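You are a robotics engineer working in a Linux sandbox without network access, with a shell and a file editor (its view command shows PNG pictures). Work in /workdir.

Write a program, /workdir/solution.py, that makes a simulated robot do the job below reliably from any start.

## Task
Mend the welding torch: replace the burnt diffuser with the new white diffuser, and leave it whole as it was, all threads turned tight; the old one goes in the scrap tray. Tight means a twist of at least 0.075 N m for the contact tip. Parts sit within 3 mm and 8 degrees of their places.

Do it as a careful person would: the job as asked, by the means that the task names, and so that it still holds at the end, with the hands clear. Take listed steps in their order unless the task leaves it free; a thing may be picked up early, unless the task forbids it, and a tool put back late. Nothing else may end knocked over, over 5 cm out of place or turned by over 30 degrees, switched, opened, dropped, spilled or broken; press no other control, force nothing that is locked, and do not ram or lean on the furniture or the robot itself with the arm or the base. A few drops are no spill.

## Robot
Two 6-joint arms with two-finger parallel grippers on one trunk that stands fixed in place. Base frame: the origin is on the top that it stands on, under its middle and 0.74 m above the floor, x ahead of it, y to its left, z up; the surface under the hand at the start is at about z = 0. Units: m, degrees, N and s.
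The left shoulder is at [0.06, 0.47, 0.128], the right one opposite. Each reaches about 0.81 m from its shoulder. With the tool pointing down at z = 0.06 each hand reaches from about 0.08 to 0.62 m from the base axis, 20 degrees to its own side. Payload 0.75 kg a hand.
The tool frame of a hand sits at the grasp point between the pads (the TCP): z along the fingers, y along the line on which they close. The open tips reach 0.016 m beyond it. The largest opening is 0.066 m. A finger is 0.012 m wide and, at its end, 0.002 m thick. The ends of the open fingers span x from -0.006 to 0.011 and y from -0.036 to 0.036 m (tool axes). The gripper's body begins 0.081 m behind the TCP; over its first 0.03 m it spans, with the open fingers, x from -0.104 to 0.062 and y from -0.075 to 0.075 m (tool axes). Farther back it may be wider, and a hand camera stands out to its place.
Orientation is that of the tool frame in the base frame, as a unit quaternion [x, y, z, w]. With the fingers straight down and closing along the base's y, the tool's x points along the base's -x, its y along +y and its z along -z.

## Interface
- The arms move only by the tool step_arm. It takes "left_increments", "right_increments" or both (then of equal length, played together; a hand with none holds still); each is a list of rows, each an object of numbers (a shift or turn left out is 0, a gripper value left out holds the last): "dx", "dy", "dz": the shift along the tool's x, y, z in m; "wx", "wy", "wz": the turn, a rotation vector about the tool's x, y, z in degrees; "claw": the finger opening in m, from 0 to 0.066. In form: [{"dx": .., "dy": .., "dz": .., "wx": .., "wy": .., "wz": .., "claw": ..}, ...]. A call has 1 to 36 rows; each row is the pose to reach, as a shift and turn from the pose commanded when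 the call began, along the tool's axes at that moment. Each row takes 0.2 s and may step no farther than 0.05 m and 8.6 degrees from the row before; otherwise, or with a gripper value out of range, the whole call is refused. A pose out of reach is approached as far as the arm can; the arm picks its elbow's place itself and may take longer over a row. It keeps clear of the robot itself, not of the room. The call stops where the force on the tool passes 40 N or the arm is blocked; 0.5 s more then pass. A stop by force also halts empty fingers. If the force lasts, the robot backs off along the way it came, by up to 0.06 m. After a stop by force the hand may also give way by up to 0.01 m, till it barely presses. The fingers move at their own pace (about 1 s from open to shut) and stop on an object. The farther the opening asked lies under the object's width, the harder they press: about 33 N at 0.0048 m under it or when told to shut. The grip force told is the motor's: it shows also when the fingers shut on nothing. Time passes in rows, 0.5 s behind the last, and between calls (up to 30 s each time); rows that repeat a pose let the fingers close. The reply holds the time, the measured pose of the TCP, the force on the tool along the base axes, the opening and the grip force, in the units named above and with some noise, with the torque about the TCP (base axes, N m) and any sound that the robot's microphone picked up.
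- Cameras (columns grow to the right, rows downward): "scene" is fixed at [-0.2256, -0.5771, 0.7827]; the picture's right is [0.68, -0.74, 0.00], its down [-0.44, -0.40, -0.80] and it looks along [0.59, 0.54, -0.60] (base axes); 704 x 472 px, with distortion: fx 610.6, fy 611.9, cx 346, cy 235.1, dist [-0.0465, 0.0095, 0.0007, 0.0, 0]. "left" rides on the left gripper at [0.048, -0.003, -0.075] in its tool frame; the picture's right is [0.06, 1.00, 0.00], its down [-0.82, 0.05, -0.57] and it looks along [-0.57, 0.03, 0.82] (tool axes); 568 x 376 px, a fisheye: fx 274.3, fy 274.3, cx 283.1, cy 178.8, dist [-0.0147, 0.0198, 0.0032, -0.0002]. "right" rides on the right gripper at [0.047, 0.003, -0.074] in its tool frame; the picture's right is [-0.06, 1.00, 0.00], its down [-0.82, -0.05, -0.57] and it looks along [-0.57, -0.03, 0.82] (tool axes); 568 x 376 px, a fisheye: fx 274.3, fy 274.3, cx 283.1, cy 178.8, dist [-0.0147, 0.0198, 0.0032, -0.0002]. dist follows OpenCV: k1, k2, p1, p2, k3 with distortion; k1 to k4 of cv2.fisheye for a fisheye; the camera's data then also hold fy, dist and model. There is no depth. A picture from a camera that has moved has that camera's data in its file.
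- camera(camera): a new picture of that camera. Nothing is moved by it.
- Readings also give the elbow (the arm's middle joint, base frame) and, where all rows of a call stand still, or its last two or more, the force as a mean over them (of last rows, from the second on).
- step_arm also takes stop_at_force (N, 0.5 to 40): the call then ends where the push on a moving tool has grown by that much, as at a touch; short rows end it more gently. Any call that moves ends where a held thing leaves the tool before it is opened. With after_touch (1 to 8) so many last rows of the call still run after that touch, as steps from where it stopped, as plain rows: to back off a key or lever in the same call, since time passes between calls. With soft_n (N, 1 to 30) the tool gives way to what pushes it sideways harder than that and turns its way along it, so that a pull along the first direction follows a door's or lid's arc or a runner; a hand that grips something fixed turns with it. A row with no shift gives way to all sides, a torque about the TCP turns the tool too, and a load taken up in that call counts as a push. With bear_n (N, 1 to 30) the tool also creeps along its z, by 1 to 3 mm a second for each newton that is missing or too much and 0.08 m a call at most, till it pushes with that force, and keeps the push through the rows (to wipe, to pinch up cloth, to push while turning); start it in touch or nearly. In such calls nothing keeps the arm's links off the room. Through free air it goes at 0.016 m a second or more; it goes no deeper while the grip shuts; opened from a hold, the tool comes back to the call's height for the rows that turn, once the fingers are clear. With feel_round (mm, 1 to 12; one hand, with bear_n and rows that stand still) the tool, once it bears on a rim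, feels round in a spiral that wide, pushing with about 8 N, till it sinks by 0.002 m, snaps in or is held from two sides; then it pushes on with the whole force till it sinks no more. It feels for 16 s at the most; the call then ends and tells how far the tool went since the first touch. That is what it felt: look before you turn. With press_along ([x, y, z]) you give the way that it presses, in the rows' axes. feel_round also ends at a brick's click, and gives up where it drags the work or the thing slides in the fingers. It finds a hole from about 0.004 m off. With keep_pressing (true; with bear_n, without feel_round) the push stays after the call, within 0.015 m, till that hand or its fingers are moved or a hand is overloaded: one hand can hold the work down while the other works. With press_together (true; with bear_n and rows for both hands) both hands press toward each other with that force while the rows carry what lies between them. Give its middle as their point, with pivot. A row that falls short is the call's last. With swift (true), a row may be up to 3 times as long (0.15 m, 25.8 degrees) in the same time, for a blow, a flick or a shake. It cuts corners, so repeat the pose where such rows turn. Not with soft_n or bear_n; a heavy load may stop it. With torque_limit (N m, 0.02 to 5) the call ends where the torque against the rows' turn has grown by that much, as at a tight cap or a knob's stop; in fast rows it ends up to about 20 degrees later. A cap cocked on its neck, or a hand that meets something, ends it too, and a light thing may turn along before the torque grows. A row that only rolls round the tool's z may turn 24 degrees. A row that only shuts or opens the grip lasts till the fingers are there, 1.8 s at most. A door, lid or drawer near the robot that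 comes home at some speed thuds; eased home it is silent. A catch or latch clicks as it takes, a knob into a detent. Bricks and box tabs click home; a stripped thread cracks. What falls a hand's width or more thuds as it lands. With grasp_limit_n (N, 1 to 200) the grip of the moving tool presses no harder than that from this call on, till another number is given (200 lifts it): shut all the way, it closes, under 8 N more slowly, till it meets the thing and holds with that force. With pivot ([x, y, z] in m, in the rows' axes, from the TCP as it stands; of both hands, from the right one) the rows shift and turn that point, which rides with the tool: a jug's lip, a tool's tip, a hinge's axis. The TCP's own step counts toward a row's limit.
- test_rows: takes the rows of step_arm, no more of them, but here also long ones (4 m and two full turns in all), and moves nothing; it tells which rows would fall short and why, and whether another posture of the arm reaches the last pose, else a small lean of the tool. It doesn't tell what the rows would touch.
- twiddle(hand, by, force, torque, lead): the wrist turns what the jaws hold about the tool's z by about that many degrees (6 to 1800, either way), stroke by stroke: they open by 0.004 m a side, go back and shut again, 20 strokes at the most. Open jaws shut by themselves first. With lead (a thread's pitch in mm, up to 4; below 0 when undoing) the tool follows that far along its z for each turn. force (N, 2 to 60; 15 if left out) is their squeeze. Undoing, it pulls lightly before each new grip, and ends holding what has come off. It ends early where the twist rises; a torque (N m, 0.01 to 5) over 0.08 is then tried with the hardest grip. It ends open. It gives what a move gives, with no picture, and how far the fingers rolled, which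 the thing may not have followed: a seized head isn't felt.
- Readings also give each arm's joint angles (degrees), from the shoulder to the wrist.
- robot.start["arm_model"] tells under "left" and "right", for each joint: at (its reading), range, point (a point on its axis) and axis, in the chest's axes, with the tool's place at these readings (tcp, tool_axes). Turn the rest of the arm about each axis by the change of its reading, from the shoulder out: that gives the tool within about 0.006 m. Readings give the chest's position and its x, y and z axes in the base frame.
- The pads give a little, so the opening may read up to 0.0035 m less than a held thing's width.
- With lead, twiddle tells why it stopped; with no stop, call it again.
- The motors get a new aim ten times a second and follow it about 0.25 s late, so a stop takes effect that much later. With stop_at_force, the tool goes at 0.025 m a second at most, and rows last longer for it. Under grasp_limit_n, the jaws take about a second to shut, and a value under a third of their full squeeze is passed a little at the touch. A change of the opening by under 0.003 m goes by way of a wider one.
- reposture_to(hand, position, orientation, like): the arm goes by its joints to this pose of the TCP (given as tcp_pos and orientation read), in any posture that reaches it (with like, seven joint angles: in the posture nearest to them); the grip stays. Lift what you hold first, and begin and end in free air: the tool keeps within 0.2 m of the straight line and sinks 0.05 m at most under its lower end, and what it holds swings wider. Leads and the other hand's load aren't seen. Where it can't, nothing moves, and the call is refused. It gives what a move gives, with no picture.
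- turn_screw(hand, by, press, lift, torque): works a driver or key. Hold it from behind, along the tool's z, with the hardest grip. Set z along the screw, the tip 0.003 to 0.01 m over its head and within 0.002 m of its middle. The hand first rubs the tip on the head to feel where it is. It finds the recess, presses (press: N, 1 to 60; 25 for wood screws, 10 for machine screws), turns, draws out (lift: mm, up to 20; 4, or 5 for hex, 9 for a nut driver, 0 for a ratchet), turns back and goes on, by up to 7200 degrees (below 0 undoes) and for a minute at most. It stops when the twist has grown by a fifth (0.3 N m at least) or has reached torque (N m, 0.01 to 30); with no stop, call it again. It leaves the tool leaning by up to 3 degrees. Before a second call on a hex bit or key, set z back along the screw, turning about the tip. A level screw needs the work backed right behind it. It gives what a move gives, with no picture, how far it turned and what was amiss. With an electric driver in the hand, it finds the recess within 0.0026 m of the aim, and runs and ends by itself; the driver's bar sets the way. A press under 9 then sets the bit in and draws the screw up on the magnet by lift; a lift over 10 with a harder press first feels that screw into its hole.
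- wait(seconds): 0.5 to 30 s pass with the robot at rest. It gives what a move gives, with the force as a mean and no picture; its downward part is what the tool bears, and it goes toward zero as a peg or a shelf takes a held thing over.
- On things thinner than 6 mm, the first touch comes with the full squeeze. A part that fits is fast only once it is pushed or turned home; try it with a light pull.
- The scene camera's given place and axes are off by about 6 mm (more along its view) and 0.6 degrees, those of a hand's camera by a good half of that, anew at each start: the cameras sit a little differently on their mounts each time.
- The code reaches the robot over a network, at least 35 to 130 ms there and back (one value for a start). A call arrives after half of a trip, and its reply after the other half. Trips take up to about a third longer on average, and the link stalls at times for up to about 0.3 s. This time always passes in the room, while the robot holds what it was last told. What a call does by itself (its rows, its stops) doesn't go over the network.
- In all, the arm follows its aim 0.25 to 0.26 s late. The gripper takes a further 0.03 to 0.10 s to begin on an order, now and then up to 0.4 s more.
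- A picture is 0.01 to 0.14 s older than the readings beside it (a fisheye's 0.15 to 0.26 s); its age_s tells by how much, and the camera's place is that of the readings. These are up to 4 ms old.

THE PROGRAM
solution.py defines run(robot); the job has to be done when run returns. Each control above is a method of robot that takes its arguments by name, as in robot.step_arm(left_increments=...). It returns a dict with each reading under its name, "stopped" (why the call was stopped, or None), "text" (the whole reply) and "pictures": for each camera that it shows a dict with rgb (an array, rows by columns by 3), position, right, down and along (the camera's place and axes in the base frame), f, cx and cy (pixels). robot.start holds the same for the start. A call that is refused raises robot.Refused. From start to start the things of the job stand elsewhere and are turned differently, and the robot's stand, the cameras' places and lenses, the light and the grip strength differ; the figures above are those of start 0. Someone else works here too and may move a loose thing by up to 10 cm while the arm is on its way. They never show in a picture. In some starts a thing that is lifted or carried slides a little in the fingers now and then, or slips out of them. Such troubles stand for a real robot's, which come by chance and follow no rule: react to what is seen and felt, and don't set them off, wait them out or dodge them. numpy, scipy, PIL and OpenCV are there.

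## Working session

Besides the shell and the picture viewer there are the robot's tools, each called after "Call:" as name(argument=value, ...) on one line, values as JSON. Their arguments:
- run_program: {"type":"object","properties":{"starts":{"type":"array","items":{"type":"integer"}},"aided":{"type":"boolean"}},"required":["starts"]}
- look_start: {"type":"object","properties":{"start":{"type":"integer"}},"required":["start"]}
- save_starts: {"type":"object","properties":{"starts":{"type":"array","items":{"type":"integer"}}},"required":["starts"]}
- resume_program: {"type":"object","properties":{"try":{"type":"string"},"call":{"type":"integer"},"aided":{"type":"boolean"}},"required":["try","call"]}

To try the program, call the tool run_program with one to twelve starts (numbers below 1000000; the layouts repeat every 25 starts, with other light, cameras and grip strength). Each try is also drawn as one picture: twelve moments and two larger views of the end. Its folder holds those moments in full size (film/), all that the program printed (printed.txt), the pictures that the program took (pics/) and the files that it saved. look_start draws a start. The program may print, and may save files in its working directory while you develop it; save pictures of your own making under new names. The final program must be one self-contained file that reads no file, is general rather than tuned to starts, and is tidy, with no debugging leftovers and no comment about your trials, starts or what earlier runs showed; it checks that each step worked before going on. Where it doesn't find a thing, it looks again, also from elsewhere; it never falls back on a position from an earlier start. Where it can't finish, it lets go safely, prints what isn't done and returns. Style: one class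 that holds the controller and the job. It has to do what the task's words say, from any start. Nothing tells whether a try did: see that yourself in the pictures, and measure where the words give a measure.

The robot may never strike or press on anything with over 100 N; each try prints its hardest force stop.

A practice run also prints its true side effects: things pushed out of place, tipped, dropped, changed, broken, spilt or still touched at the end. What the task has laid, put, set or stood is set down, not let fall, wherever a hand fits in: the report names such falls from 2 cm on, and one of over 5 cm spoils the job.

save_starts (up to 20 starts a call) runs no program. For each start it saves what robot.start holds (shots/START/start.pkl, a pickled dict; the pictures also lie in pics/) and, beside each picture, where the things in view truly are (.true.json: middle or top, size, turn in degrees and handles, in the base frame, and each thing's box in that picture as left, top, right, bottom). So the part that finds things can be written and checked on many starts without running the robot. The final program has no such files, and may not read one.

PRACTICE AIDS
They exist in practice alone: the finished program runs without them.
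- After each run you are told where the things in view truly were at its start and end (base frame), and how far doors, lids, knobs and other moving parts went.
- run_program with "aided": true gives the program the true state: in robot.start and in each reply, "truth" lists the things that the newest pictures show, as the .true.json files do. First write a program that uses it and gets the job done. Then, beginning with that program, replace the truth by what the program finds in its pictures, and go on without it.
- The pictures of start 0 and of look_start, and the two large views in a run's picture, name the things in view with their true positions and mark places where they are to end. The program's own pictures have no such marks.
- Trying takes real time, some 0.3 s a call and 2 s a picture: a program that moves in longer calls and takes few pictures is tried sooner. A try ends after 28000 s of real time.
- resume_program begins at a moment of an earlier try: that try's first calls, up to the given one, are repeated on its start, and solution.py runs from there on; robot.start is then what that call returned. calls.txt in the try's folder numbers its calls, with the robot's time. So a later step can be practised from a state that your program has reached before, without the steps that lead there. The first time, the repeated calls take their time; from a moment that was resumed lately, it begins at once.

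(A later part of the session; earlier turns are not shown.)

```bash
cd /workdir; ls -la . src dev runs; cat src/a_head.py
```

```text
.:
total 64
drwxr-xr-x  9 agent agent  4096 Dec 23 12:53 .
drwxr-xr-x 22 root  root   4096 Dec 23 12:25 ..
drwxr-xr-x  2 agent agent  4096 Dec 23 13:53 dev
drwxr-xr-x  2 agent agent  4096 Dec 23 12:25 pics
drwxr-xr-x 19 agent agent  4096 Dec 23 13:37 runs
drwxr-xr-x 27 agent agent  4096 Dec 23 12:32 shots
-rw-r--r--  1 agent agent 24057 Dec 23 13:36 solution.py
drwxr-xr-x  2 agent agent  4096 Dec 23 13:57 src
drwxr-xr-x  3 agent agent  4096 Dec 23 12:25 start0
drwxr-xr-x  2 agent agent  4096 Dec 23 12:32 v

dev:
total 110656
drwxr-xr-x 2 agent agent     4096 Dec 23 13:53 .
drwxr-xr-x 9 agent agent     4096 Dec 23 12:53 ..
-rw-r--r-- 1 agent agent     1878 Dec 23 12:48 ba0.py
-rw-r--r-- 1 agent agent     2691 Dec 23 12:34 base.py
-rw-r--r-- 1 agent agent 56066084 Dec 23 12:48 cal0.pkl
-rw-r--r-- 1 agent agent 57135640 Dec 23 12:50 cal1.pkl
-rw-r--r-- 1 agent agent     1838 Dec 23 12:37 cam.py
-rw-r--r-- 1 agent agent     1094 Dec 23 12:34 e1.py
-rw-r--r-- 1 agent agent     1507 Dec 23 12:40 e2.py
-rw-r--r-- 1 agent agent     1050 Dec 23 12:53 e3.py
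-rw-r--r-- 1 agent agent     1697 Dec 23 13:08 e4.py
-rw-r--r-- 1 agent agent     1121 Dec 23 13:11 e5.py
-rw-r--r-- 1 agent agent     2428 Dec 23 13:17 e6.py
-rw-r--r-- 1 agent agent      816 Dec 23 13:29 e7.py
-rw-r--r-- 1 agent agent     4568 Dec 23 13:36 e8.py
-rw-r--r-- 1 agent agent    11144 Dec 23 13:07 finger.pkl
-rw-r--r-- 1 agent agent     3370 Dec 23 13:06 fingerba.py
-rw-r--r-- 1 agent agent     6721 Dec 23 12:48 fit0.py
-rw-r--r-- 1 agent agent     2042 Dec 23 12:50 kfit.py
-rw-r--r-- 1 agent agent     1261 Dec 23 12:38 kin.py
-rw-r--r-- 1 agent agent      634 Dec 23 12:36 mont.py
-rw-r--r-- 1 agent agent     1050 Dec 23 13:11 side.py
-rw-r--r-- 1 agent agent     2048 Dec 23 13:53 t1.py

runs:
total 76
drwxr-xr-x 19 agent agent 4096 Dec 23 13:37 .
drwxr-xr-x  9 agent agent 4096 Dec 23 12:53 ..
drwxr-xr-x  4 agent agent 4096 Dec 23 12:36 003_start0
drwxr-xr-x  4 agent agent 4096 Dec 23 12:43 004_start18
drwxr-xr-x  4 agent agent 4096 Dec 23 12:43 004_start7
drwxr-xr-x  4 agent agent 4096 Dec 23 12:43 004_start9
drwxr-xr-x  4 agent agent 4096 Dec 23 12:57 005_start0
drwxr-xr-x  4 agent agent 4096 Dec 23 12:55 005_start20
drwxr-xr-x  4 agent agent 4096 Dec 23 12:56 005_start23
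drwxr-xr-x  4 agent agent 4096 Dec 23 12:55 005_start6
drwxr-xr-x  4 agent agent 4096 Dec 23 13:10 006_start20
drwxr-xr-x  4 agent agent 4096 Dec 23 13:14 007_start20
drwxr-xr-x  4 agent agent 4096 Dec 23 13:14 007_start23
drwxr-xr-x  4 agent agent 4096 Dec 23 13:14 007_start6
drwxr-xr-x  4 agent agent 4096 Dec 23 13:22 008_start20
drwxr-xr-x  4 agent agent 4096 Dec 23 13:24 008_start6
drwxr-xr-x  4 agent agent 4096 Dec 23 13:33 009_start20
drwxr-xr-x  4 agent agent 4096 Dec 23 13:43 010_start20
drwxr-xr-x  4 agent agent 4096 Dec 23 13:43 010_start6

src:
total 76
drwxr-xr-x 2 agent agent  4096 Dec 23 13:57 .
drwxr-xr-x 9 agent agent  4096 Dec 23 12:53 ..
-rw-r--r-- 1 agent agent  8288 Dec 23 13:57 a_head.py
-rw-r--r-- 1 agent agent 11508 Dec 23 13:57 b_arm.py
-rw-r--r-- 1 agent agent  9678 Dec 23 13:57 c_vision.py
-rw-r--r-- 1 agent agent 14536 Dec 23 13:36 core0.py
-rw-r--r-- 1 agent agent  4953 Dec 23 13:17 core1.py
-rw-r--r-- 1 agent agent  5887 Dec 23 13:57 d_plan.py
"""Mend a welding torch with two arms: swap its burnt diffuser for the new white one.

Places are given in the torch's frame: the origin is on the table under the torch's head, z points up
and y toward the parts rack. A part's own frame has its origin in the middle of its lower end and z
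along its axis. Every thing is modelled as a few convex pieces, which serve both to find it in the
hand cameras' pictures and to keep the hands clear of it.
"""
from itertools import product
from types import SimpleNamespace

import cv2
import numpy as np
from numpy.linalg import inv, norm
from scipy.spatial import ConvexHull

UP = np.array([0.0, 0.0, 1.0])
STILL = np.eye(4)


def unit(v):
    return v / (norm(v, axis=-1, keepdims=True) + 1e-12)


def rot(vector):
    return cv2.Rodrigues(np.asarray(vector, float))[0]


def rotvec(matrix):
    return cv2.Rodrigues(np.ascontiguousarray(matrix[:3, :3]))[0].ravel()


def frame(origin=(0, 0, 0), axes=np.eye(3)):
    pose = np.eye(4)
    pose[:3, :3], pose[:3, 3] = axes, origin
    return pose


def spin(degrees, axis=2):
    return frame(axes=rot(np.radians(degrees) * np.eye(3)[axis]))


def nudge(change):
    """The pose that a rotation vector and a shift, six numbers in all, stand for."""
    return frame(change[3:6], rot(change[:3]))


def apply(pose, points):
    return np.asarray(points) @ pose[:3, :3].T + pose[:3, 3]


def gap(start, end):
    """The rotation vector and the shift that lead from one pose to another."""
    return np.r_[rotvec(end[:3, :3] @ start[:3, :3].T), end[:3, 3] - start[:3, 3]]


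def tool(place, heading, lean=0.0):
    """A tool pose whose camera faces the heading, with the fingers tipped that way from straight down."""
    return frame(place) @ spin(heading) @ spin(180 - lean, 1)


def piece(points, colour=None, solid=True):
    """A convex piece of a thing. One without a colour only hides what lies behind it."""
    points = np.array(points, float)
    planes = np.unique(ConvexHull(points).equations.round(6), axis=0) if solid else None
    return SimpleNamespace(points=points, colour=colour, planes=planes)


def block(xs, ys, zs, colour=None):
    return piece(list(product(xs, ys, zs)), colour, solid=len(zs) > 1)


def lathe(profile, colour=None, at=(0, 0), sides=24):
    """A turned piece with the given (radius, height) profile; a single pair gives a flat disc."""
    angles = np.arange(sides) * 2 * np.pi / sides
    points = [(at[0] + r * np.cos(a), at[1] + r * np.sin(a), z) for r, z in profile for a in angles]
    return piece(points, colour, solid=len(profile) > 1)


def rod(start, end, radius):
    corners = unit(np.array([p for p in product((-1, 0, 1), repeat=3) if any(p)], float)) * radius
    return piece(np.vstack([corners + start, corners + end]))


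TABLE, BLUE, SLATE, PAPER = (135, 170, 150), (80, 165, 225), (80, 82, 92), (235, 240, 238)
BLACK, HOLE, STEEL, RED = (45, 48, 50), (25, 22, 18), (205, 205, 205), (190, 45, 60)
BRASS, BRIGHT_BRASS, COPPER = (120, 115, 55), (225, 205, 115), (140, 80, 42)


def diffuser(side, end, bore):
    return [lathe([(0.01, 0), (0.01, 0.024)], side)] + [
        lathe([(r, z)], colour) for z in (0, 0.024) for r, colour in ((0.0098, end), (0.0066, bore))]


SHAPES = {
    "base": [block((-0.0448, 0.0448), (-0.11, 0.0396), (0, 0.008), BLUE),
             block((-0.085, -0.015), (0.097, 0.3037), (0, 0.003), SLATE),
             block((-0.085, -0.015), (0.11, 0.2905), (0, 0.014), SLATE),
             *[lathe([(0.0037, 0.0092)], STEEL, at) for at in product((-0.033, 0.033), (-0.0986, 0.028))],
             *[block((-0.083, -0.0694), (y - 0.0273, y + 0.0273), (0.0142,), PAPER) for y in (0.1401, 0.2003, 0.2605)],
             lathe([(0.0077, 0.0142)], PAPER, (-0.05, 0.2003)),
             lathe([(0.0042, 0.0142)], HOLE, (-0.05, 0.2003)),
             lathe([(0.005, 0.014), (0.005, 0.025)], None, (-0.05, 0.1401), 8),
             lathe([(0.009, 0.014), (0.009, 0.025)], None, (-0.05, 0.2605), 8)],
    "torch": [piece([(x, y, z) for x in (-0.024, 0.024)
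                     for y, z in ((-0.088, 0.008), (-0.088, 0.034), (-0.056, 0.034), (-0.024, 0.008))]),
              rod((0, -0.040, 0.030), (0, -0.036, 0.034), 0.0145),
              rod((0, -0.033, 0.038), (0, -0.008, 0.066), 0.010),
              rod((0, -0.008, 0.066), (0, 0, 0.082), 0.010),
              lathe([(0.0135, 0.090), (0.0135, 0.103)], BLACK),
              lathe([(0.011, 0.103), (0.011, 0.1235)], BRASS),
              lathe([(0.0104, 0.1245)], BRIGHT_BRASS),
              lathe([(0.006, 0.1245), (0.006, 0.1485)], BRASS),
              lathe([(0.0056, 0.1495)], BRIGHT_BRASS),
              lathe([(0.0045, 0.1495)], HOLE)],
    "nozzle": [lathe([(0.0135, 0), (0.0135, 0.062), (0.0102, 0.084)], (100, 115, 108)),
               lathe([(0.0115, 0)], HOLE), lathe([(0.01, 0.084)], (165, 165, 165)), lathe([(0.0079, 0.084)], HOLE)],
    "tip": [lathe([(0.003, 0), (0.003, 0.0095)], COPPER),
            lathe([(0.00866, 0.0095), (0.00866, 0.025)], COPPER, sides=6),
            lathe([(0.006, 0.025), (0.006, 0.036), (0.0036, 0.045)], COPPER),
            lathe([(0.0034, 0.045)], (190, 110, 60))],
    "old diffuser": diffuser((48, 46, 46), (60, 58, 58), HOLE),
    "new diffuser": diffuser((185, 190, 190), (240, 242, 240), (110, 112, 112)),
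    "tray": [block((-0.052, 0.052), (-0.062, 0.062), (0, 0.004), RED),
             *[block((x - 0.0015, x + 0.0015), (-0.062, 0.062), (0, 0.03), RED) for x in (-0.0505, 0.0505)],
             *[block((-0.052, 0.052), (y - 0.0015, y + 0.0015), (0, 0.03), RED) for y in (-0.0605, 0.0605)]],
    "leaflet": [piece([(x, y, z) for x, z in ((0, 0), (0.135, 0.265), (0.193, 0)) for y in (-0.21, 0.21)], PAPER)],
}

NOZZLE, TIP, OLD, NEW = "nozzle", "tip", "old diffuser", "new diffuser"
# Each part's size; where on its axis it is gripped, by which point of the pads; and on the torch the
# height of its seat and the height at which its lower end first meets anything.
PARTS = {
    NOZZLE: SimpleNamespace(width=0.027, length=0.084, hold=0.048, pad=(0.001, 0, 0.004), seat=0.103, entry=0.185),
    TIP: SimpleNamespace(width=0.015, length=0.045, hold=0.024, pad=(0.0, 0, 0.008), seat=0.140, entry=0.1495),
    OLD: SimpleNamespace(width=0.020, length=0.024, hold=0.0145, pad=(0.002, 0, 0.008), seat=0.125, entry=0.1495),
    NEW: SimpleNamespace(width=0.020, length=0.024, hold=0.0145, pad=(0.002, 0, 0.008), seat=0.125, entry=0.1495),
}
SPARE = 0.016  # by how much the jaws open wider than a part
LEANS = (0, 15, -15, 25, -25, 33, -33, -40, 42, 50)  # angles between the fingers and a held part's axis

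# The hand, in the tool's frame. A finger's y counts outward from its pad.
FINGER = np.array([[(x, y, z) for x in xs for y in ys] for z, xs, ys in (
    (0.016, (-0.002, 0.008), (0, 0.003)), (-0.026, (-0.018, 0.017), (0.002, 0.021)),
    (-0.065, (-0.029, 0.026), (0.004, 0.032)))])
HAND_BOXES = (((-0.024, 0.024), (-0.075, 0.075), (-0.105, -0.075)), ((-0.062, 0.062), (-0.03, 0.03), (-0.135, -0.081)),
              ((-0.104, -0.06), (-0.027, 0.027), (-0.11, -0.081)), ((-0.115, -0.06), (-0.027, 0.027), (-0.14, -0.09)))
FINGER_POINTS = np.vstack([a + (b - a) * t for a, b in zip(FINGER, FINGER[1:]) for t in np.linspace(0, 1, 7)])
FINGER_POINTS = np.vstack([FINGER_POINTS, (FINGER_POINTS[1::4] + FINGER_POINTS[3::4]) / 2])
HAND_POINTS = np.array([p for box in HAND_BOXES for p in product(
    *[np.linspace(a, b, 2 + int((b - a) / 0.016)) for a, b in box])
    if any(np.isclose(c, ends).any() for c, ends in zip(p, box))])

JOINTS = [0, 1, 3, 4, 5, 6]  # the moving ones among the seven that are read
# How far a joint's command must lie below (first row) or above it before friction lets it move.
STICTION = np.radians([[-0.14, -1.75, -0.75, -0.05, -0.18, -0.1], [0.14, -0.25, -0.1, 0.05, 0.18, 0.1]])


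class TorchRepair:
    """The controller of both arms and the job. A step that fails raises RuntimeError."""

    def __init__(self, robot):
        self.robot = robot
        self.now = robot.start
        self.random = np.random.default_rng(0)
        self.arms = [self.describe_arm(name) for name in ("left", "right")]
        self.places = {}  # the known things that no hand holds
        self.seated = set()  # the parts that are home on the torch

    def note(self, *words):
        pass
```

```bash
cd /workdir; cat src/b_arm.py
```

```text
    # ---- Arms ----

    def describe_arm(self, name):
        start = self.robot.start
        model, chest = start["arm_model"][name], np.array(start["chest position"])
        arm = SimpleNamespace(
            name=name, at=np.radians(model["at"])[JOINTS], limits=np.radians(model["range"])[JOINTS],
            points=np.array(model["point"])[JOINTS] + chest, axes=unit(np.array(model["axis"], float)[JOINTS]),
            tool=frame(np.array(model["tcp"]) + chest, rot(rotvec(np.array(model["tool_axes"]).T))),
            base=STILL, part=None, grasp=None)
        # The estimated errors: six joint offsets, the camera's turn and shift on its mount, the base's shift.
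        arm.error = np.zeros(15)
        arm.covariance = np.diag(np.r_[np.radians([3, 1.5, 1.5, 2.5, 2, 2]), [0.006] * 3, 0.002, 0.002, 0.004,
                                       0.03, 0.03, 0.003] ** 2)
        picture = start["pictures"][name]
        axes = np.array([picture["right"], picture["down"], picture["along"]]).T
        arm.aim = self.reading(arm)
        arm.mount = inv(arm.aim) @ frame(picture["position"], rot(rotvec(axes)))
        arm.seen_at = self.joints(arm)
        return arm

    def reading(self, arm):
        *vector, scalar = self.now[arm.name + "_orientation"]
        turn = unit(np.array(vector, float)) * 2 * np.arctan2(norm(vector), scalar)
        return frame(self.now[arm.name + "_tcp_pos"], rot(turn))

    def opening(self, arm):
        return self.now[arm.name + "_grip_width"]

    @staticmethod
    def forward(arm, q):
        """The tool's pose, its Jacobian and the joints' places in the robot's frame."""
        pose, points, axes = np.eye(4), np.empty((6, 3)), np.empty((6, 3))
        for i, (point, axis, angle) in enumerate(zip(arm.points, arm.axes, q - arm.at)):
            points[i], axes[i], turn = apply(pose, point), pose[:3, :3] @ axis, rot(axis * angle)
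            pose = pose @ frame(point - turn @ point, turn)
        pose = pose @ arm.tool
        return pose, np.vstack([axes.T, np.cross(axes, pose[:3, 3] - points).T]), points

    def joints(self, arm):
        """The joint angles, sharpened by the finer reading of the tool's position."""
        q = np.radians(self.now[arm.name + "_joint angles"])[JOINTS]
        pose, jacobian, _ = self.forward(arm, q)
        weights = np.repeat([1.0, 20.0], 3)
        slope = jacobian * weights[:, None]
        return q + np.linalg.solve(slope.T @ slope + 4 * np.eye(6), slope.T @ (weights * gap(pose, self.reading(arm))))

    def command(self, arm):
        """The joint angles that the arm was last told to take."""
        q = self.joints(arm)
        for _ in range(4):
            pose, jacobian, _ = self.forward(arm, q)
            q = q + np.linalg.solve(jacobian.T @ jacobian + 1e-6 * np.eye(6), jacobian.T @ gap(pose, arm.aim))
        return q

    def pose(self, arm, q=None, error=None):
        """Where the tool truly is in the torch's frame."""
        q, error = self.joints(arm) if q is None else q, arm.error if error is None else error
        return frame(error[12:]) @ arm.base @ self.forward(arm, q + error[:6])[0]

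    @staticmethod
    def mount(arm, error=None):
        return arm.mount @ nudge((arm.error if error is None else error)[6:12])

    def camera(self, arm, q=None, error=None):
        return self.pose(arm, q, error) @ self.mount(arm, error)

    @staticmethod
    def shoulder(arm):
        return apply(arm.base, arm.points[1]) + arm.error[12:]

    def solve(self, arm, pose, q=None):
        """Joint angles that put the tool at a pose, the nearest to q if given; None if it's out of reach."""
        goal = inv(frame(arm.error[12:]) @ arm.base) @ pose
        wrist = apply(goal, (0, 0, -0.2)) - arm.points[1]
        if norm(wrist) > 0.605:
            return None
        if q is None:
            azimuth = np.arctan2(wrist[1], wrist[0])
            roll = np.arctan2(-goal[0, 1], goal[1, 1]) - azimuth
            q = np.array([-azimuth, 0.3, 1.1, 0, 1.2, (roll + np.pi) % (2 * np.pi) - np.pi])
        weights = np.repeat([0.2, 1.0], 3)
        for _ in range(25):
            at, jacobian, _ = self.forward(arm, q + arm.error[:6])
            miss, slope = weights * gap(at, goal), jacobian * weights[:, None]
            if norm(miss) < 2e-5:
                inside = (q > arm.limits[:, 0] + 0.1) & (q < arm.limits[:, 1] - 0.1)
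                return q if inside.all() and q[2] > 0.33 and q[4] > 0.3 else None
            change = np.linalg.solve(slope.T @ slope + 1e-5 * np.eye(6), slope.T @ miss)
            q = q + change * min(1, 0.5 / np.abs(change).max())
        return None

    # ---- Moving ----

    def play(self, arm, commands, claw=None, **options):
        """Takes the arm's command through the given joint angles. Tells whether it wasn't stopped."""
        poses, last = [], self.command(arm)
        for q in commands:
            rolls = np.abs(q - last)[:5].max() < 1e-9
            for count in range(1, 200):
                steps = [self.forward(arm, q)[0] for q in np.linspace(last, q, count + 1)]
                gaps = np.array([gap(a, b) for a, b in zip(steps, steps[1:])])
                if norm(gaps[:, :3], axis=1).max() < np.radians(23 if rolls else 8) and norm(gaps[:, 3:], axis=1).max() < 0.04:
                    break
            poses, last = poses + steps[1:], q
        for first in range(0, len(poses), 36):
            rows = []
            for pose in poses[first:first + 36]:
                change = inv(arm.aim) @ pose
                values = np.r_[change[:3, 3], np.degrees(rotvec(change))].tolist()
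                rows.append(dict(zip(("dx", "dy", "dz", "wx", "wy", "wz"), values), **({"claw": claw} if claw else {})))
            self.now = self.robot.step_arm(**{arm.name + "_increments": rows}, **options)
            arm.aim = pose
            if self.now["stopped"] or "short" in self.now["text"]:
                self.resume(arm)
                return False
        return True

    def resume(self, arm):
        """After a stop, makes the place where the arm stands its command."""
        pose = self.reading(arm)
        turn = rotvec(pose)
        self.now = self.robot.reposture_to(
            hand=arm.name, position=pose[:3, 3].tolist(), like=self.now[arm.name + "_joint angles"],
            orientation=np.r_[unit(turn) * np.sin(norm(turn) / 2), np.cos(norm(turn) / 2)].tolist())
        arm.aim = pose

    def jaws(self, arm, claw, **options):
        self.now = self.robot.step_arm(**{arm.name + "_increments": [{"claw": claw}]}, **options)

    def relax(self, arm):
        """Takes away any push or pull without moving the arm."""
        q = self.joints(arm)
        self.play(arm, [q + STICTION.mean(0)])

    def steer(self, arm, goal, point=(0, 0, 0)):
        """One short move that takes a point of the tool toward its place at the goal pose.

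        A joint that has to turn back ends up less exactly, so it is left alone unless it is needed."""
        q = self.joints(arm)
        tension, pose = self.command(arm) - q, self.pose(arm, q)
        weights = np.array([0.05, 0.05, 0.02, 1, 1, 0.5])
        miss = weights * gap(pose @ frame(point), goal @ frame(point))
        slope = np.array([weights * gap(pose @ frame(point), self.pose(arm, q + 1e-4 * e) @ frame(point)) / 1e-4
                          for e in np.eye(6)]).T
        best = None
        for moving in product((0, 1), repeat=6):
            change = np.linalg.lstsq(slope * moving, miss, rcond=None)[0] * moving
            needed = np.where(change > 0, np.maximum(tension, STICTION[1]), np.minimum(tension, STICTION[0]))
            doubt = (0.0004 + 0.25 * np.abs(needed - tension) ** 0.5 * 0.07) * moving
            cost = norm(slope @ change - miss) ** 2 + norm(slope * doubt) ** 2
            if best is None or cost < best[0]:
                best = cost, q + change + np.where(moving, needed, np.clip(tension, *STICTION))
        if not self.play(arm, [best[1]]):
            raise RuntimeError("the %s arm was stopped" % arm.name)
        self.check_hold(arm)

    def settle(self, arm, goal, point=(0, 0, 0), within=0.0005):
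        for _ in range(7):
            miss = gap(self.pose(arm) @ frame(point), goal @ frame(point))
            self.note("   settle", np.degrees(miss[:3]).round(2), (miss[3:] * 1e3).round(2))
            if norm(miss[3:5]) < within and abs(miss[5]) < 0.002 and norm(miss[:2]) < 0.02:
                return
            self.steer(arm, goal, point)

    def feed(self, arm, goal, way, step, point=(0, 0, 0), guided=False, lag=0.008):
        """Moves the tool along a direction, step by step, till it is level with the goal pose or has
        fallen behind its command by lag. Gives the distance left. A guided tool isn't steered sideways."""
        behind = 0.0
        for _ in range(80):
            pose = self.pose(arm)
            left = (apply(goal, point) - apply(pose, point)) @ way
            if left < 0.001 or behind > lag:
                break
            stride = min(step, left)
            self.steer(arm, frame(way * stride) @ pose if guided else frame(way * (stride - left)) @ goal, point)
            went = (apply(self.pose(arm), point) - apply(pose, point)) @ way
            behind = max(0.0, behind + stride - 1.5 * went)
            self.note("   feed", (np.array([stride, went, left - went, behind]) * 1e3).round(1),
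                      (gap(self.pose(arm) @ frame(point), goal @ frame(point))[3:5] * 1e3).round(1),
                      self.now[arm.name + "_wrist_force"])
        return left

    def travel(self, arm, goal, claw=None):
        """Goes to the given joint angles, drawing the arm up on the way as far as the things need."""
        start, width = self.joints(arm), max(self.opening(arm), claw or 0)
        enough = 0.85 * min([1.0] + [self.clearance(arm, q, width, 0.012) for q in (start, goal)])
        lifts = [np.radians([0, -a, -b, 0, a + b, 0]) for a, b in ((0, 0), (8, 0), (16, 0), (24, -10), (36, -20))]
        for i, j in sorted(product(range(len(lifts)), repeat=2), key=sum):
            path = [start] + [np.clip(q, arm.limits[:, 0] + 0.1, arm.limits[:, 1] - 0.1)
                              for q in (start + lifts[i], goal + lifts[j])] + [goal]
            if all(self.clearance(arm, q, width, 0.012) >= enough for a, b in zip(path, path[1:]) for q in np.linspace(
                    a, b, 2 + int(np.abs((b - a) * [1, 1, 1, 0.5, 0.5, 0.3]).max() / 0.025))):
                break
        else:
            raise RuntimeError("no clear way for the %s arm" % arm.name)
        commands, tension = [], np.clip(self.command(arm) - start, *STICTION)
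        for a, b in zip(path, path[1:]):
            if np.abs(b - a).max() > 0.002:
                tension = np.where(np.abs(b - a) < 0.002, tension, np.where(b > a, STICTION[1], STICTION[0]))
                commands += [a + tension, b + tension]
        self.note("travel", arm.name, i, j, round(enough, 2), np.degrees(goal).round())
        if not self.play(arm, commands, claw):
            raise RuntimeError("the %s arm was stopped on its way" % arm.name)
        self.check_hold(arm)

    def rest(self, arm):
        """Takes a hand out of the other's way, to its own side of the table."""
        side = np.sign(arm.points[1][1])
        place = apply(arm.base, (0.24, side * 0.5, 0.26)) + arm.error[12:]
        heading = np.degrees(np.arctan2(arm.base[1, 0], arm.base[0, 0]))
        self.travel(arm, self.solve(arm, tool(place, heading)))
```

```bash
cd /workdir; cat src/c_vision.py; cat src/d_plan.py
```

```text
    # ---- Seeing ----

    @staticmethod
    def project(picture, points):
        """Where points given in a hand camera's frame show in its fisheye picture."""
        k = picture["dist"]
        off_axis = np.hypot(points[..., 0], points[..., 1]) + 1e-12
        angle = np.arctan2(off_axis, points[..., 2])
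        square = np.minimum(angle ** 2, 2.0)
        scale = angle * (1 + square * (k[0] + square * (k[1] + square * (k[2] + square * k[3])))) / off_axis
        return points[..., :2] * scale[..., None] * [picture["f"], picture["fy"]] + [picture["cx"], picture["cy"]]

    @staticmethod
    def sample(image, pixels):
        flat = pixels.reshape(len(pixels), -1, 2).astype(np.float32)
        values = cv2.remap(image, flat, None, cv2.INTER_LINEAR, borderMode=cv2.BORDER_REPLICATE)
        return values.reshape(pixels.shape[:-1] + image.shape[2:])

    def develop(self, arm, picture):
        """Adds to a picture a smoothed copy and a mask of what the fingers and the lens's rim hide."""
        picture = dict(picture, smooth=cv2.GaussianBlur(picture["rgb"].astype(np.float32), (0, 0), 0.6))
        rows, columns = np.indices(picture["rgb"].shape[:2])
        hidden = np.uint8((np.hypot(columns - picture["cx"], rows - picture["cy"]) > 290) | (rows > 350))
        half = self.now[arm.name + "_grip_width"] / 2
        for side in (-1, 1):
            points = apply(inv(self.mount(arm)), (FINGER.reshape(-1, 3) + [0, half, 0]) * [1, side, 1])
            cv2.fillConvexPoly(hidden, cv2.convexHull(np.int32(self.project(picture, points).round())), 1)
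        picture["hidden"] = cv2.dilate(hidden, np.ones((5, 5), np.uint8)) > 0
        return picture

    @staticmethod
    def silhouette(points, eye):
        """Evenly spaced points round a convex piece's outline as seen from the eye."""
        ahead = unit(unit(points - eye).mean(0))
        across = unit(np.cross(ahead, [0.3, 0.8, 0.1]))
        flat = (points - eye) @ np.c_[across, np.cross(ahead, across)]
        flat /= np.maximum((points - eye) @ ahead, 1e-3)[:, None]
        corners = cv2.convexHull(np.float32(flat), returnPoints=False)[:, 0]
        loop = points[np.r_[corners, corners[0]]]
        along = np.r_[0, np.cumsum(norm(np.diff(unit(loop - eye), axis=0), axis=1))]
        steps = np.linspace(0, along[-1], max(20, int(along[-1] / 0.014)), endpoint=False)
        return np.array([np.interp(steps, along, loop[:, i]) for i in range(3)]).T

    def draw(self, picture, things):
        """Paints the things, given as {name: pose in the camera's frame} from back to front.

        Gives an image of piece numbers (0 is the table) and the pieces with their outlines."""
        numbers = np.zeros(picture["hidden"].shape, np.uint8)
        drawn = [SimpleNamespace(name="table", colour=TABLE)]
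        for name, pose in things.items():
            eye = inv(pose)[:3, 3]
            for part in sorted(SHAPES[name], key=lambda p: -round(np.abs(p.points[:, 2] - eye[2]).min(), 5)
                               * (not p.points[:, 2].min() < eye[2] < p.points[:, 2].max())):
                points = self.silhouette(part.points, eye)
                seen = apply(pose, points)
                if unit(seen.mean(0))[2] > 0:
                    pixels = self.project(picture, seen)
                    cv2.fillPoly(numbers, [np.int32((pixels * 16).round())], len(drawn), shift=4)
                    drawn.append(SimpleNamespace(name=name, colour=part.colour, points=points, pixels=pixels))
        return numbers, drawn

    def expected_edges(self, picture, things, names):
        """The outline points of the named things that should show, with the colour step across each."""
        numbers, drawn = self.draw(picture, things)
        colours = np.array([d.colour or [np.nan] * 3 for d in drawn], float)
        size = np.array(numbers.shape[::-1])
        edges = [np.zeros((0, 10))]
        for number, d in enumerate(drawn):
            if d.name not in names or d.colour is None:
                continue
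            along = np.roll(d.pixels, -1, 0) - np.roll(d.pixels, 1, 0)
            outward = unit(along[:, ::-1] * [1, -1])
            inner, outer = (tuple(np.clip((d.pixels + outward * s).round(), 0, size - 1).astype(int).T[::-1])
                            for s in (-1.0, 1.6))
            step = colours[number] - colours[numbers[outer]]
            step -= 0.6 * step.mean(1, keepdims=True)
            shows = (numbers[inner] == number) & (numbers[outer] < number) & (norm(step, axis=1) > 20)
            shows &= ~picture["hidden"][outer] & (d.pixels > 3).all(1) & (d.pixels < size - 4).all(1)
            width = 8 * cv2.contourArea(np.float32(d.pixels)) / norm(along, axis=1).sum()
            edges.append(np.c_[d.points, outward, unit(step), np.full((len(step), 2), [width, number])][shows])
        return np.vstack(edges)

    def fit(self, picture, edges_at, view, spread):
        """Finds the change x, of covariance `spread`, at which the expected edges meet the picture's.

        view(x) takes the edges' points into the camera's frame and edges_at(x) lists the edges.
        Gives x, its covariance, and how many edges were found and expected."""
        def pixels(x, edges):
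            return self.project(picture, apply(view(x), edges[:, :3]))

        def slopes(x, edges):
            at = pixels(x, edges)
            return at, np.stack([(pixels(x + 1e-5 * e, edges) - at) / 1e-5 for e in np.eye(len(x))], -1)

        def tone(at, edges):
            return np.einsum("e...c,ec->e...", self.sample(picture["smooth"], at), edges[:, 5:8])

        x, prior, root = np.zeros(len(spread)), inv(spread), np.linalg.cholesky(spread)
        for scale, apart in ((1.3, 3.0), (0.3, 1.5)):
            edges = edges_at(x)
            if len(edges) < 12:
                return x, spread, 0, len(edges)
            edges = edges[::1 + len(edges) // 250]
            at, slope = slopes(x, edges)
            tries = np.vstack([0 * x, self.random.normal(size=(3000, len(x))) @ root.T * scale])
            moved, out = at[:, None] + (slope @ tries.T).transpose(0, 2, 1), edges[:, None, 3:5] * apart
            score = np.clip(tone(moved - out, edges) - tone(moved + out, edges), 0, 30).mean(0)
            x = x + tries[np.argmax(score - 0.1 * ((x + tries) @ prior * (x + tries)).sum(1))]
        for reach in (7, 5, 3, 2, 2):
            edges = edges_at(x)
            edges = edges[edges[:, 8] > reach]
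            if len(edges) < 12:
                return x, spread, 0, len(edges)
            at, slope = slopes(x, edges)
            slope = np.einsum("eix,ei->ex", slope, edges[:, 3:5])
            offsets = np.arange(-reach - 1, reach + 1.1, 0.5)
            profile = tone(at[:, None] + edges[:, None, 3:5] * offsets[:, None], edges)
            fall = profile[:, :-2] - profile[:, 2:]
            peak = np.argmax(fall[:, 1:-1] * np.exp(-0.5 * (offsets[2:-2] / reach) ** 2), 1)
            before, best, after = (fall[np.arange(len(edges)), peak + i] for i in range(3))
            found = (best > 4) & (best >= before) & (best >= after)
            miss = offsets[2 + peak] + 0.25 * (before - after) / np.minimum(before - 2 * best + after, -1e-6)
            change = 0 * x
            for width in (1.0, 0.6, 0.4, 0.3, 0.3):
                weight = found / (1 + ((slope @ change - miss) / (width * reach)) ** 2) ** 1.5 / (0.5 * reach) ** 2
                information = prior + (slope.T * weight) @ slope
                change = np.linalg.solve(information, (slope.T * weight) @ miss - prior @ x)
            x = x + change
        self.last = (edges, miss - slope @ change, found)
        return x, inv(information), int((found & (np.abs(slope @ change - miss) < 1)).sum()), len(edges)

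    def in_view(self, camera, skip=None):
        """The known things' poses in a camera's frame, from back to front."""
        places = {name: pose for name, pose in self.places.items() if name != skip}
        for arm in self.arms:
            if arm.part not in (None, skip):
                places[arm.part] = self.pose(arm) @ arm.grasp
        depth = {"leaflet": -2, "base": -1}
        return {name: inv(camera) @ places[name] for name in sorted(
            places, key=lambda n: depth.get(n, 0.1 if n == "torch" else places[n][2, 3]))}

    def refine(self, arm, picture, fixed, wander):
        """Corrects the arm's error estimate from the way that the fixture shows in its camera."""
        q = self.joints(arm)
        camera = self.camera(arm, q)
        covariance = arm.covariance + np.diag(wander ** 2)

        def camera_change(error):
            change = inv(camera) @ self.camera(arm, q, arm.error + error)
            return np.r_[rotvec(change), change[:3, 3]]

        def edges_at(x):
            things = self.in_view(camera @ nudge(x))
            things.update({arm.part: inv(self.mount(arm)) @ arm.grasp} if arm.part else {})
            edges = [self.expected_edges(picture, things, [name]) for name in fixed]
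            return np.vstack([np.c_[apply(self.places[name], e[:, :3]), e[:, 3:]] for name, e in zip(fixed, edges)])

        slope = np.array([camera_change(1e-4 * e) / 1e-4 for e in np.eye(15)]).T
        spread = slope @ covariance @ slope.T
        x, left, found, expected = self.fit(picture, edges_at, lambda x: inv(camera @ nudge(x)), spread)
        self.note("refine", arm.name, found, expected, np.degrees(x[:3]).round(2), (x[3:] * 1e3).round(1))
        if found < max(25, 0.5 * expected):
            return False
        gain = covariance @ slope.T @ inv(spread)
        arm.error, arm.covariance = arm.error + gain @ x, covariance - gain @ (spread - left) @ gain.T
        return True

    # ---- Planning ----

    def distances(self, points, ignore=()):
        """How far each point is, at least, from the nearest known thing."""
        nearest = np.full(len(points), np.inf)
        for name, place in self.places.items():
            if name not in ignore:
                local = apply(inv(place), points)
                for part in SHAPES[name]:
                    if part.planes is not None:
                        nearest = np.minimum(nearest, (local @ part.planes[:, :3].T + part.planes[:, 3]).max(1))
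        return nearest

    def body(self, arm, q, opening):
        """Points of the hand and the forearm, each with its radius and the room that it should have."""
        pose, _, joints = self.forward(arm, q + arm.error[:6])
        fingers = FINGER_POINTS + [0, opening / 2, 0]
        hand = np.vstack([fingers, fingers * [1, -1, 1], HAND_POINTS])
        links = np.vstack([np.linspace(joints[2], joints[4], 12), np.linspace(joints[4], apply(pose, (0, 0, -0.14)), 4)])
        points = apply(frame(arm.error[12:]) @ arm.base, np.vstack([apply(pose, hand), links]))
        room = np.r_[np.interp(-hand[:, 2], [-0.016, 0.03, 0.08], [0.0025, 0.006, 0.013]), [0.02] * len(links)]
        return points, np.r_[np.zeros(len(hand)), [0.04] * len(links)], room

    def clearance(self, arm, q, opening, extra=0.0, ignore=()):
        """The smallest ratio of room had to room wanted. With extra room, a held part counts too."""
        points, radii, room = self.body(arm, q, opening)
        if extra and arm.part:
            held = apply(self.pose(arm, q) @ arm.grasp, SHAPES[arm.part][0].points[::3])
            points, radii, room = np.vstack([points, held]), np.r_[radii, 0 * held[:, 0]], np.r_[room, 0 * held[:, 0]]
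        free = np.minimum(self.distances(points, ignore), points[:, 2])
        other = self.arms[self.arms.index(arm) - 1]
        there, thick, _ = self.body(other, self.joints(other), self.opening(other))
        apart = norm(points[::4, None] - there[::3], axis=2) - radii[::4, None] - thick[::3]
        return min(((free - radii) / (room + extra)).min(), apart.min() / 0.04)

    @staticmethod
    def grasp_for(name, lean):
        """A part's pose in the tool's frame when it is gripped with the fingers leaning to its axis."""
        return frame(PARTS[name].pad) @ inv(tool((0, 0, PARTS[name].hold), 0, lean))

    def on_torch(self, place):
        return norm(place[:2, 3]) < 0.008 and place[2, 3] > 0.09

    def access(self, arm, name, place, grasp):
        """The best way for an arm to take a part from a place or to put it there, or None.

        Gives its cost, the place turned to suit, and the direction and length of the way out."""
        part, standing = PARTS[name], place[2, 2] > 0.9
        ignore = [name] + [n for n in PARTS if self.on_torch(place) and n in self.seated]
        turns = [spin(angle) for angle in (range(0, 360, 15) if standing else (0, 180))]
        if name in (OLD, NEW) and not standing:
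            turns += [frame((0, 0, part.length)) @ spin(180, 1) @ turn for turn in turns]
        options = []
        for turned in (place @ turn for turn in turns):
            pose = turned @ inv(grasp)
            q = self.solve(arm, pose) if pose[2, 2] < -0.5 else None
            if q is not None:
                options.append((0.3 * abs(q[3]) + 0.05 * q[5] ** 2 + max(0, 0.6 - q[2]) + max(0, 0.6 - q[4]), turned, q))
        best = None
        for cost, turned, q in sorted(options, key=lambda option: option[0]):
            if best and cost > best.cost:
                break
            pose = turned @ inv(grasp)
            top = part.length - part.hold + 0.024 if standing else 0.035
            out = max(top, part.entry - place[2, 3] + 0.014) if self.on_torch(place) else top
            ways = [UP] if self.on_torch(place) or arm.part else [UP, unit(UP - 2 * pose[:3, 2]), -pose[:3, 2]]
            for way in ways:
                path = [self.solve(arm, frame(way * t * out / way[2]) @ pose, q) for t in (0, 0.33, 0.67, 1)]
                if all(p is not None for p in path):
                    room = min(self.clearance(arm, p, part.width + SPARE, 0, ignore) for p in path)
                    total = cost + 3 * max(0, 1.2 - room) + 0.1 * (way is not UP)
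                    if room > 0.4 and (best is None or total < best.cost):
                        best = SimpleNamespace(cost=total, place=turned, way=way, out=out / way[2], hover=path[-1], room=room)
                    if room > 1.2:
                        break
        return best

    def plan(self, arms, name, source, goal):
        """The arm and the grasp that best take a part from one place to another, or None."""
        best = None
        for lean, arm in product(LEANS + (90,) * (goal[2, 2] < 0.9), arms):
            cost, grasp = abs(lean) / 60, self.grasp_for(name, lean)
            for place in (goal, source):
                access = (best is None or cost < best.cost) and self.access(arm, name, place, grasp)
                cost += access.cost if access else np.inf
            if cost < (best.cost if best else np.inf):
                best = SimpleNamespace(cost=cost, arm=arm, grasp=grasp, lean=lean)
        return best

    def free_spots(self, name, near):
        """Places on the table with room all round for a part to stand, the nearest to a point first."""
        spots = apply(self.arms[0].base, [(x, y, 0.01) for x in np.arange(0.13, 0.46, 0.03) for y in np.arange(-0.36, 0.37, 0.03)])
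        room = np.minimum(self.distances(spots, [name]), norm(spots[:, :2], axis=1) - 0.05)
        room = np.min([room] + [norm((spots - self.shoulder(arm))[:, :2], axis=1) - 0.16 for arm in self.arms], axis=0)
        order = np.argsort(norm((spots - near)[:, :2], axis=1) - 2 * np.minimum(room, 0.08))
        return [frame(spots[i] * [1, 1, 0]) for i in order if room[i] > 0.045]
```

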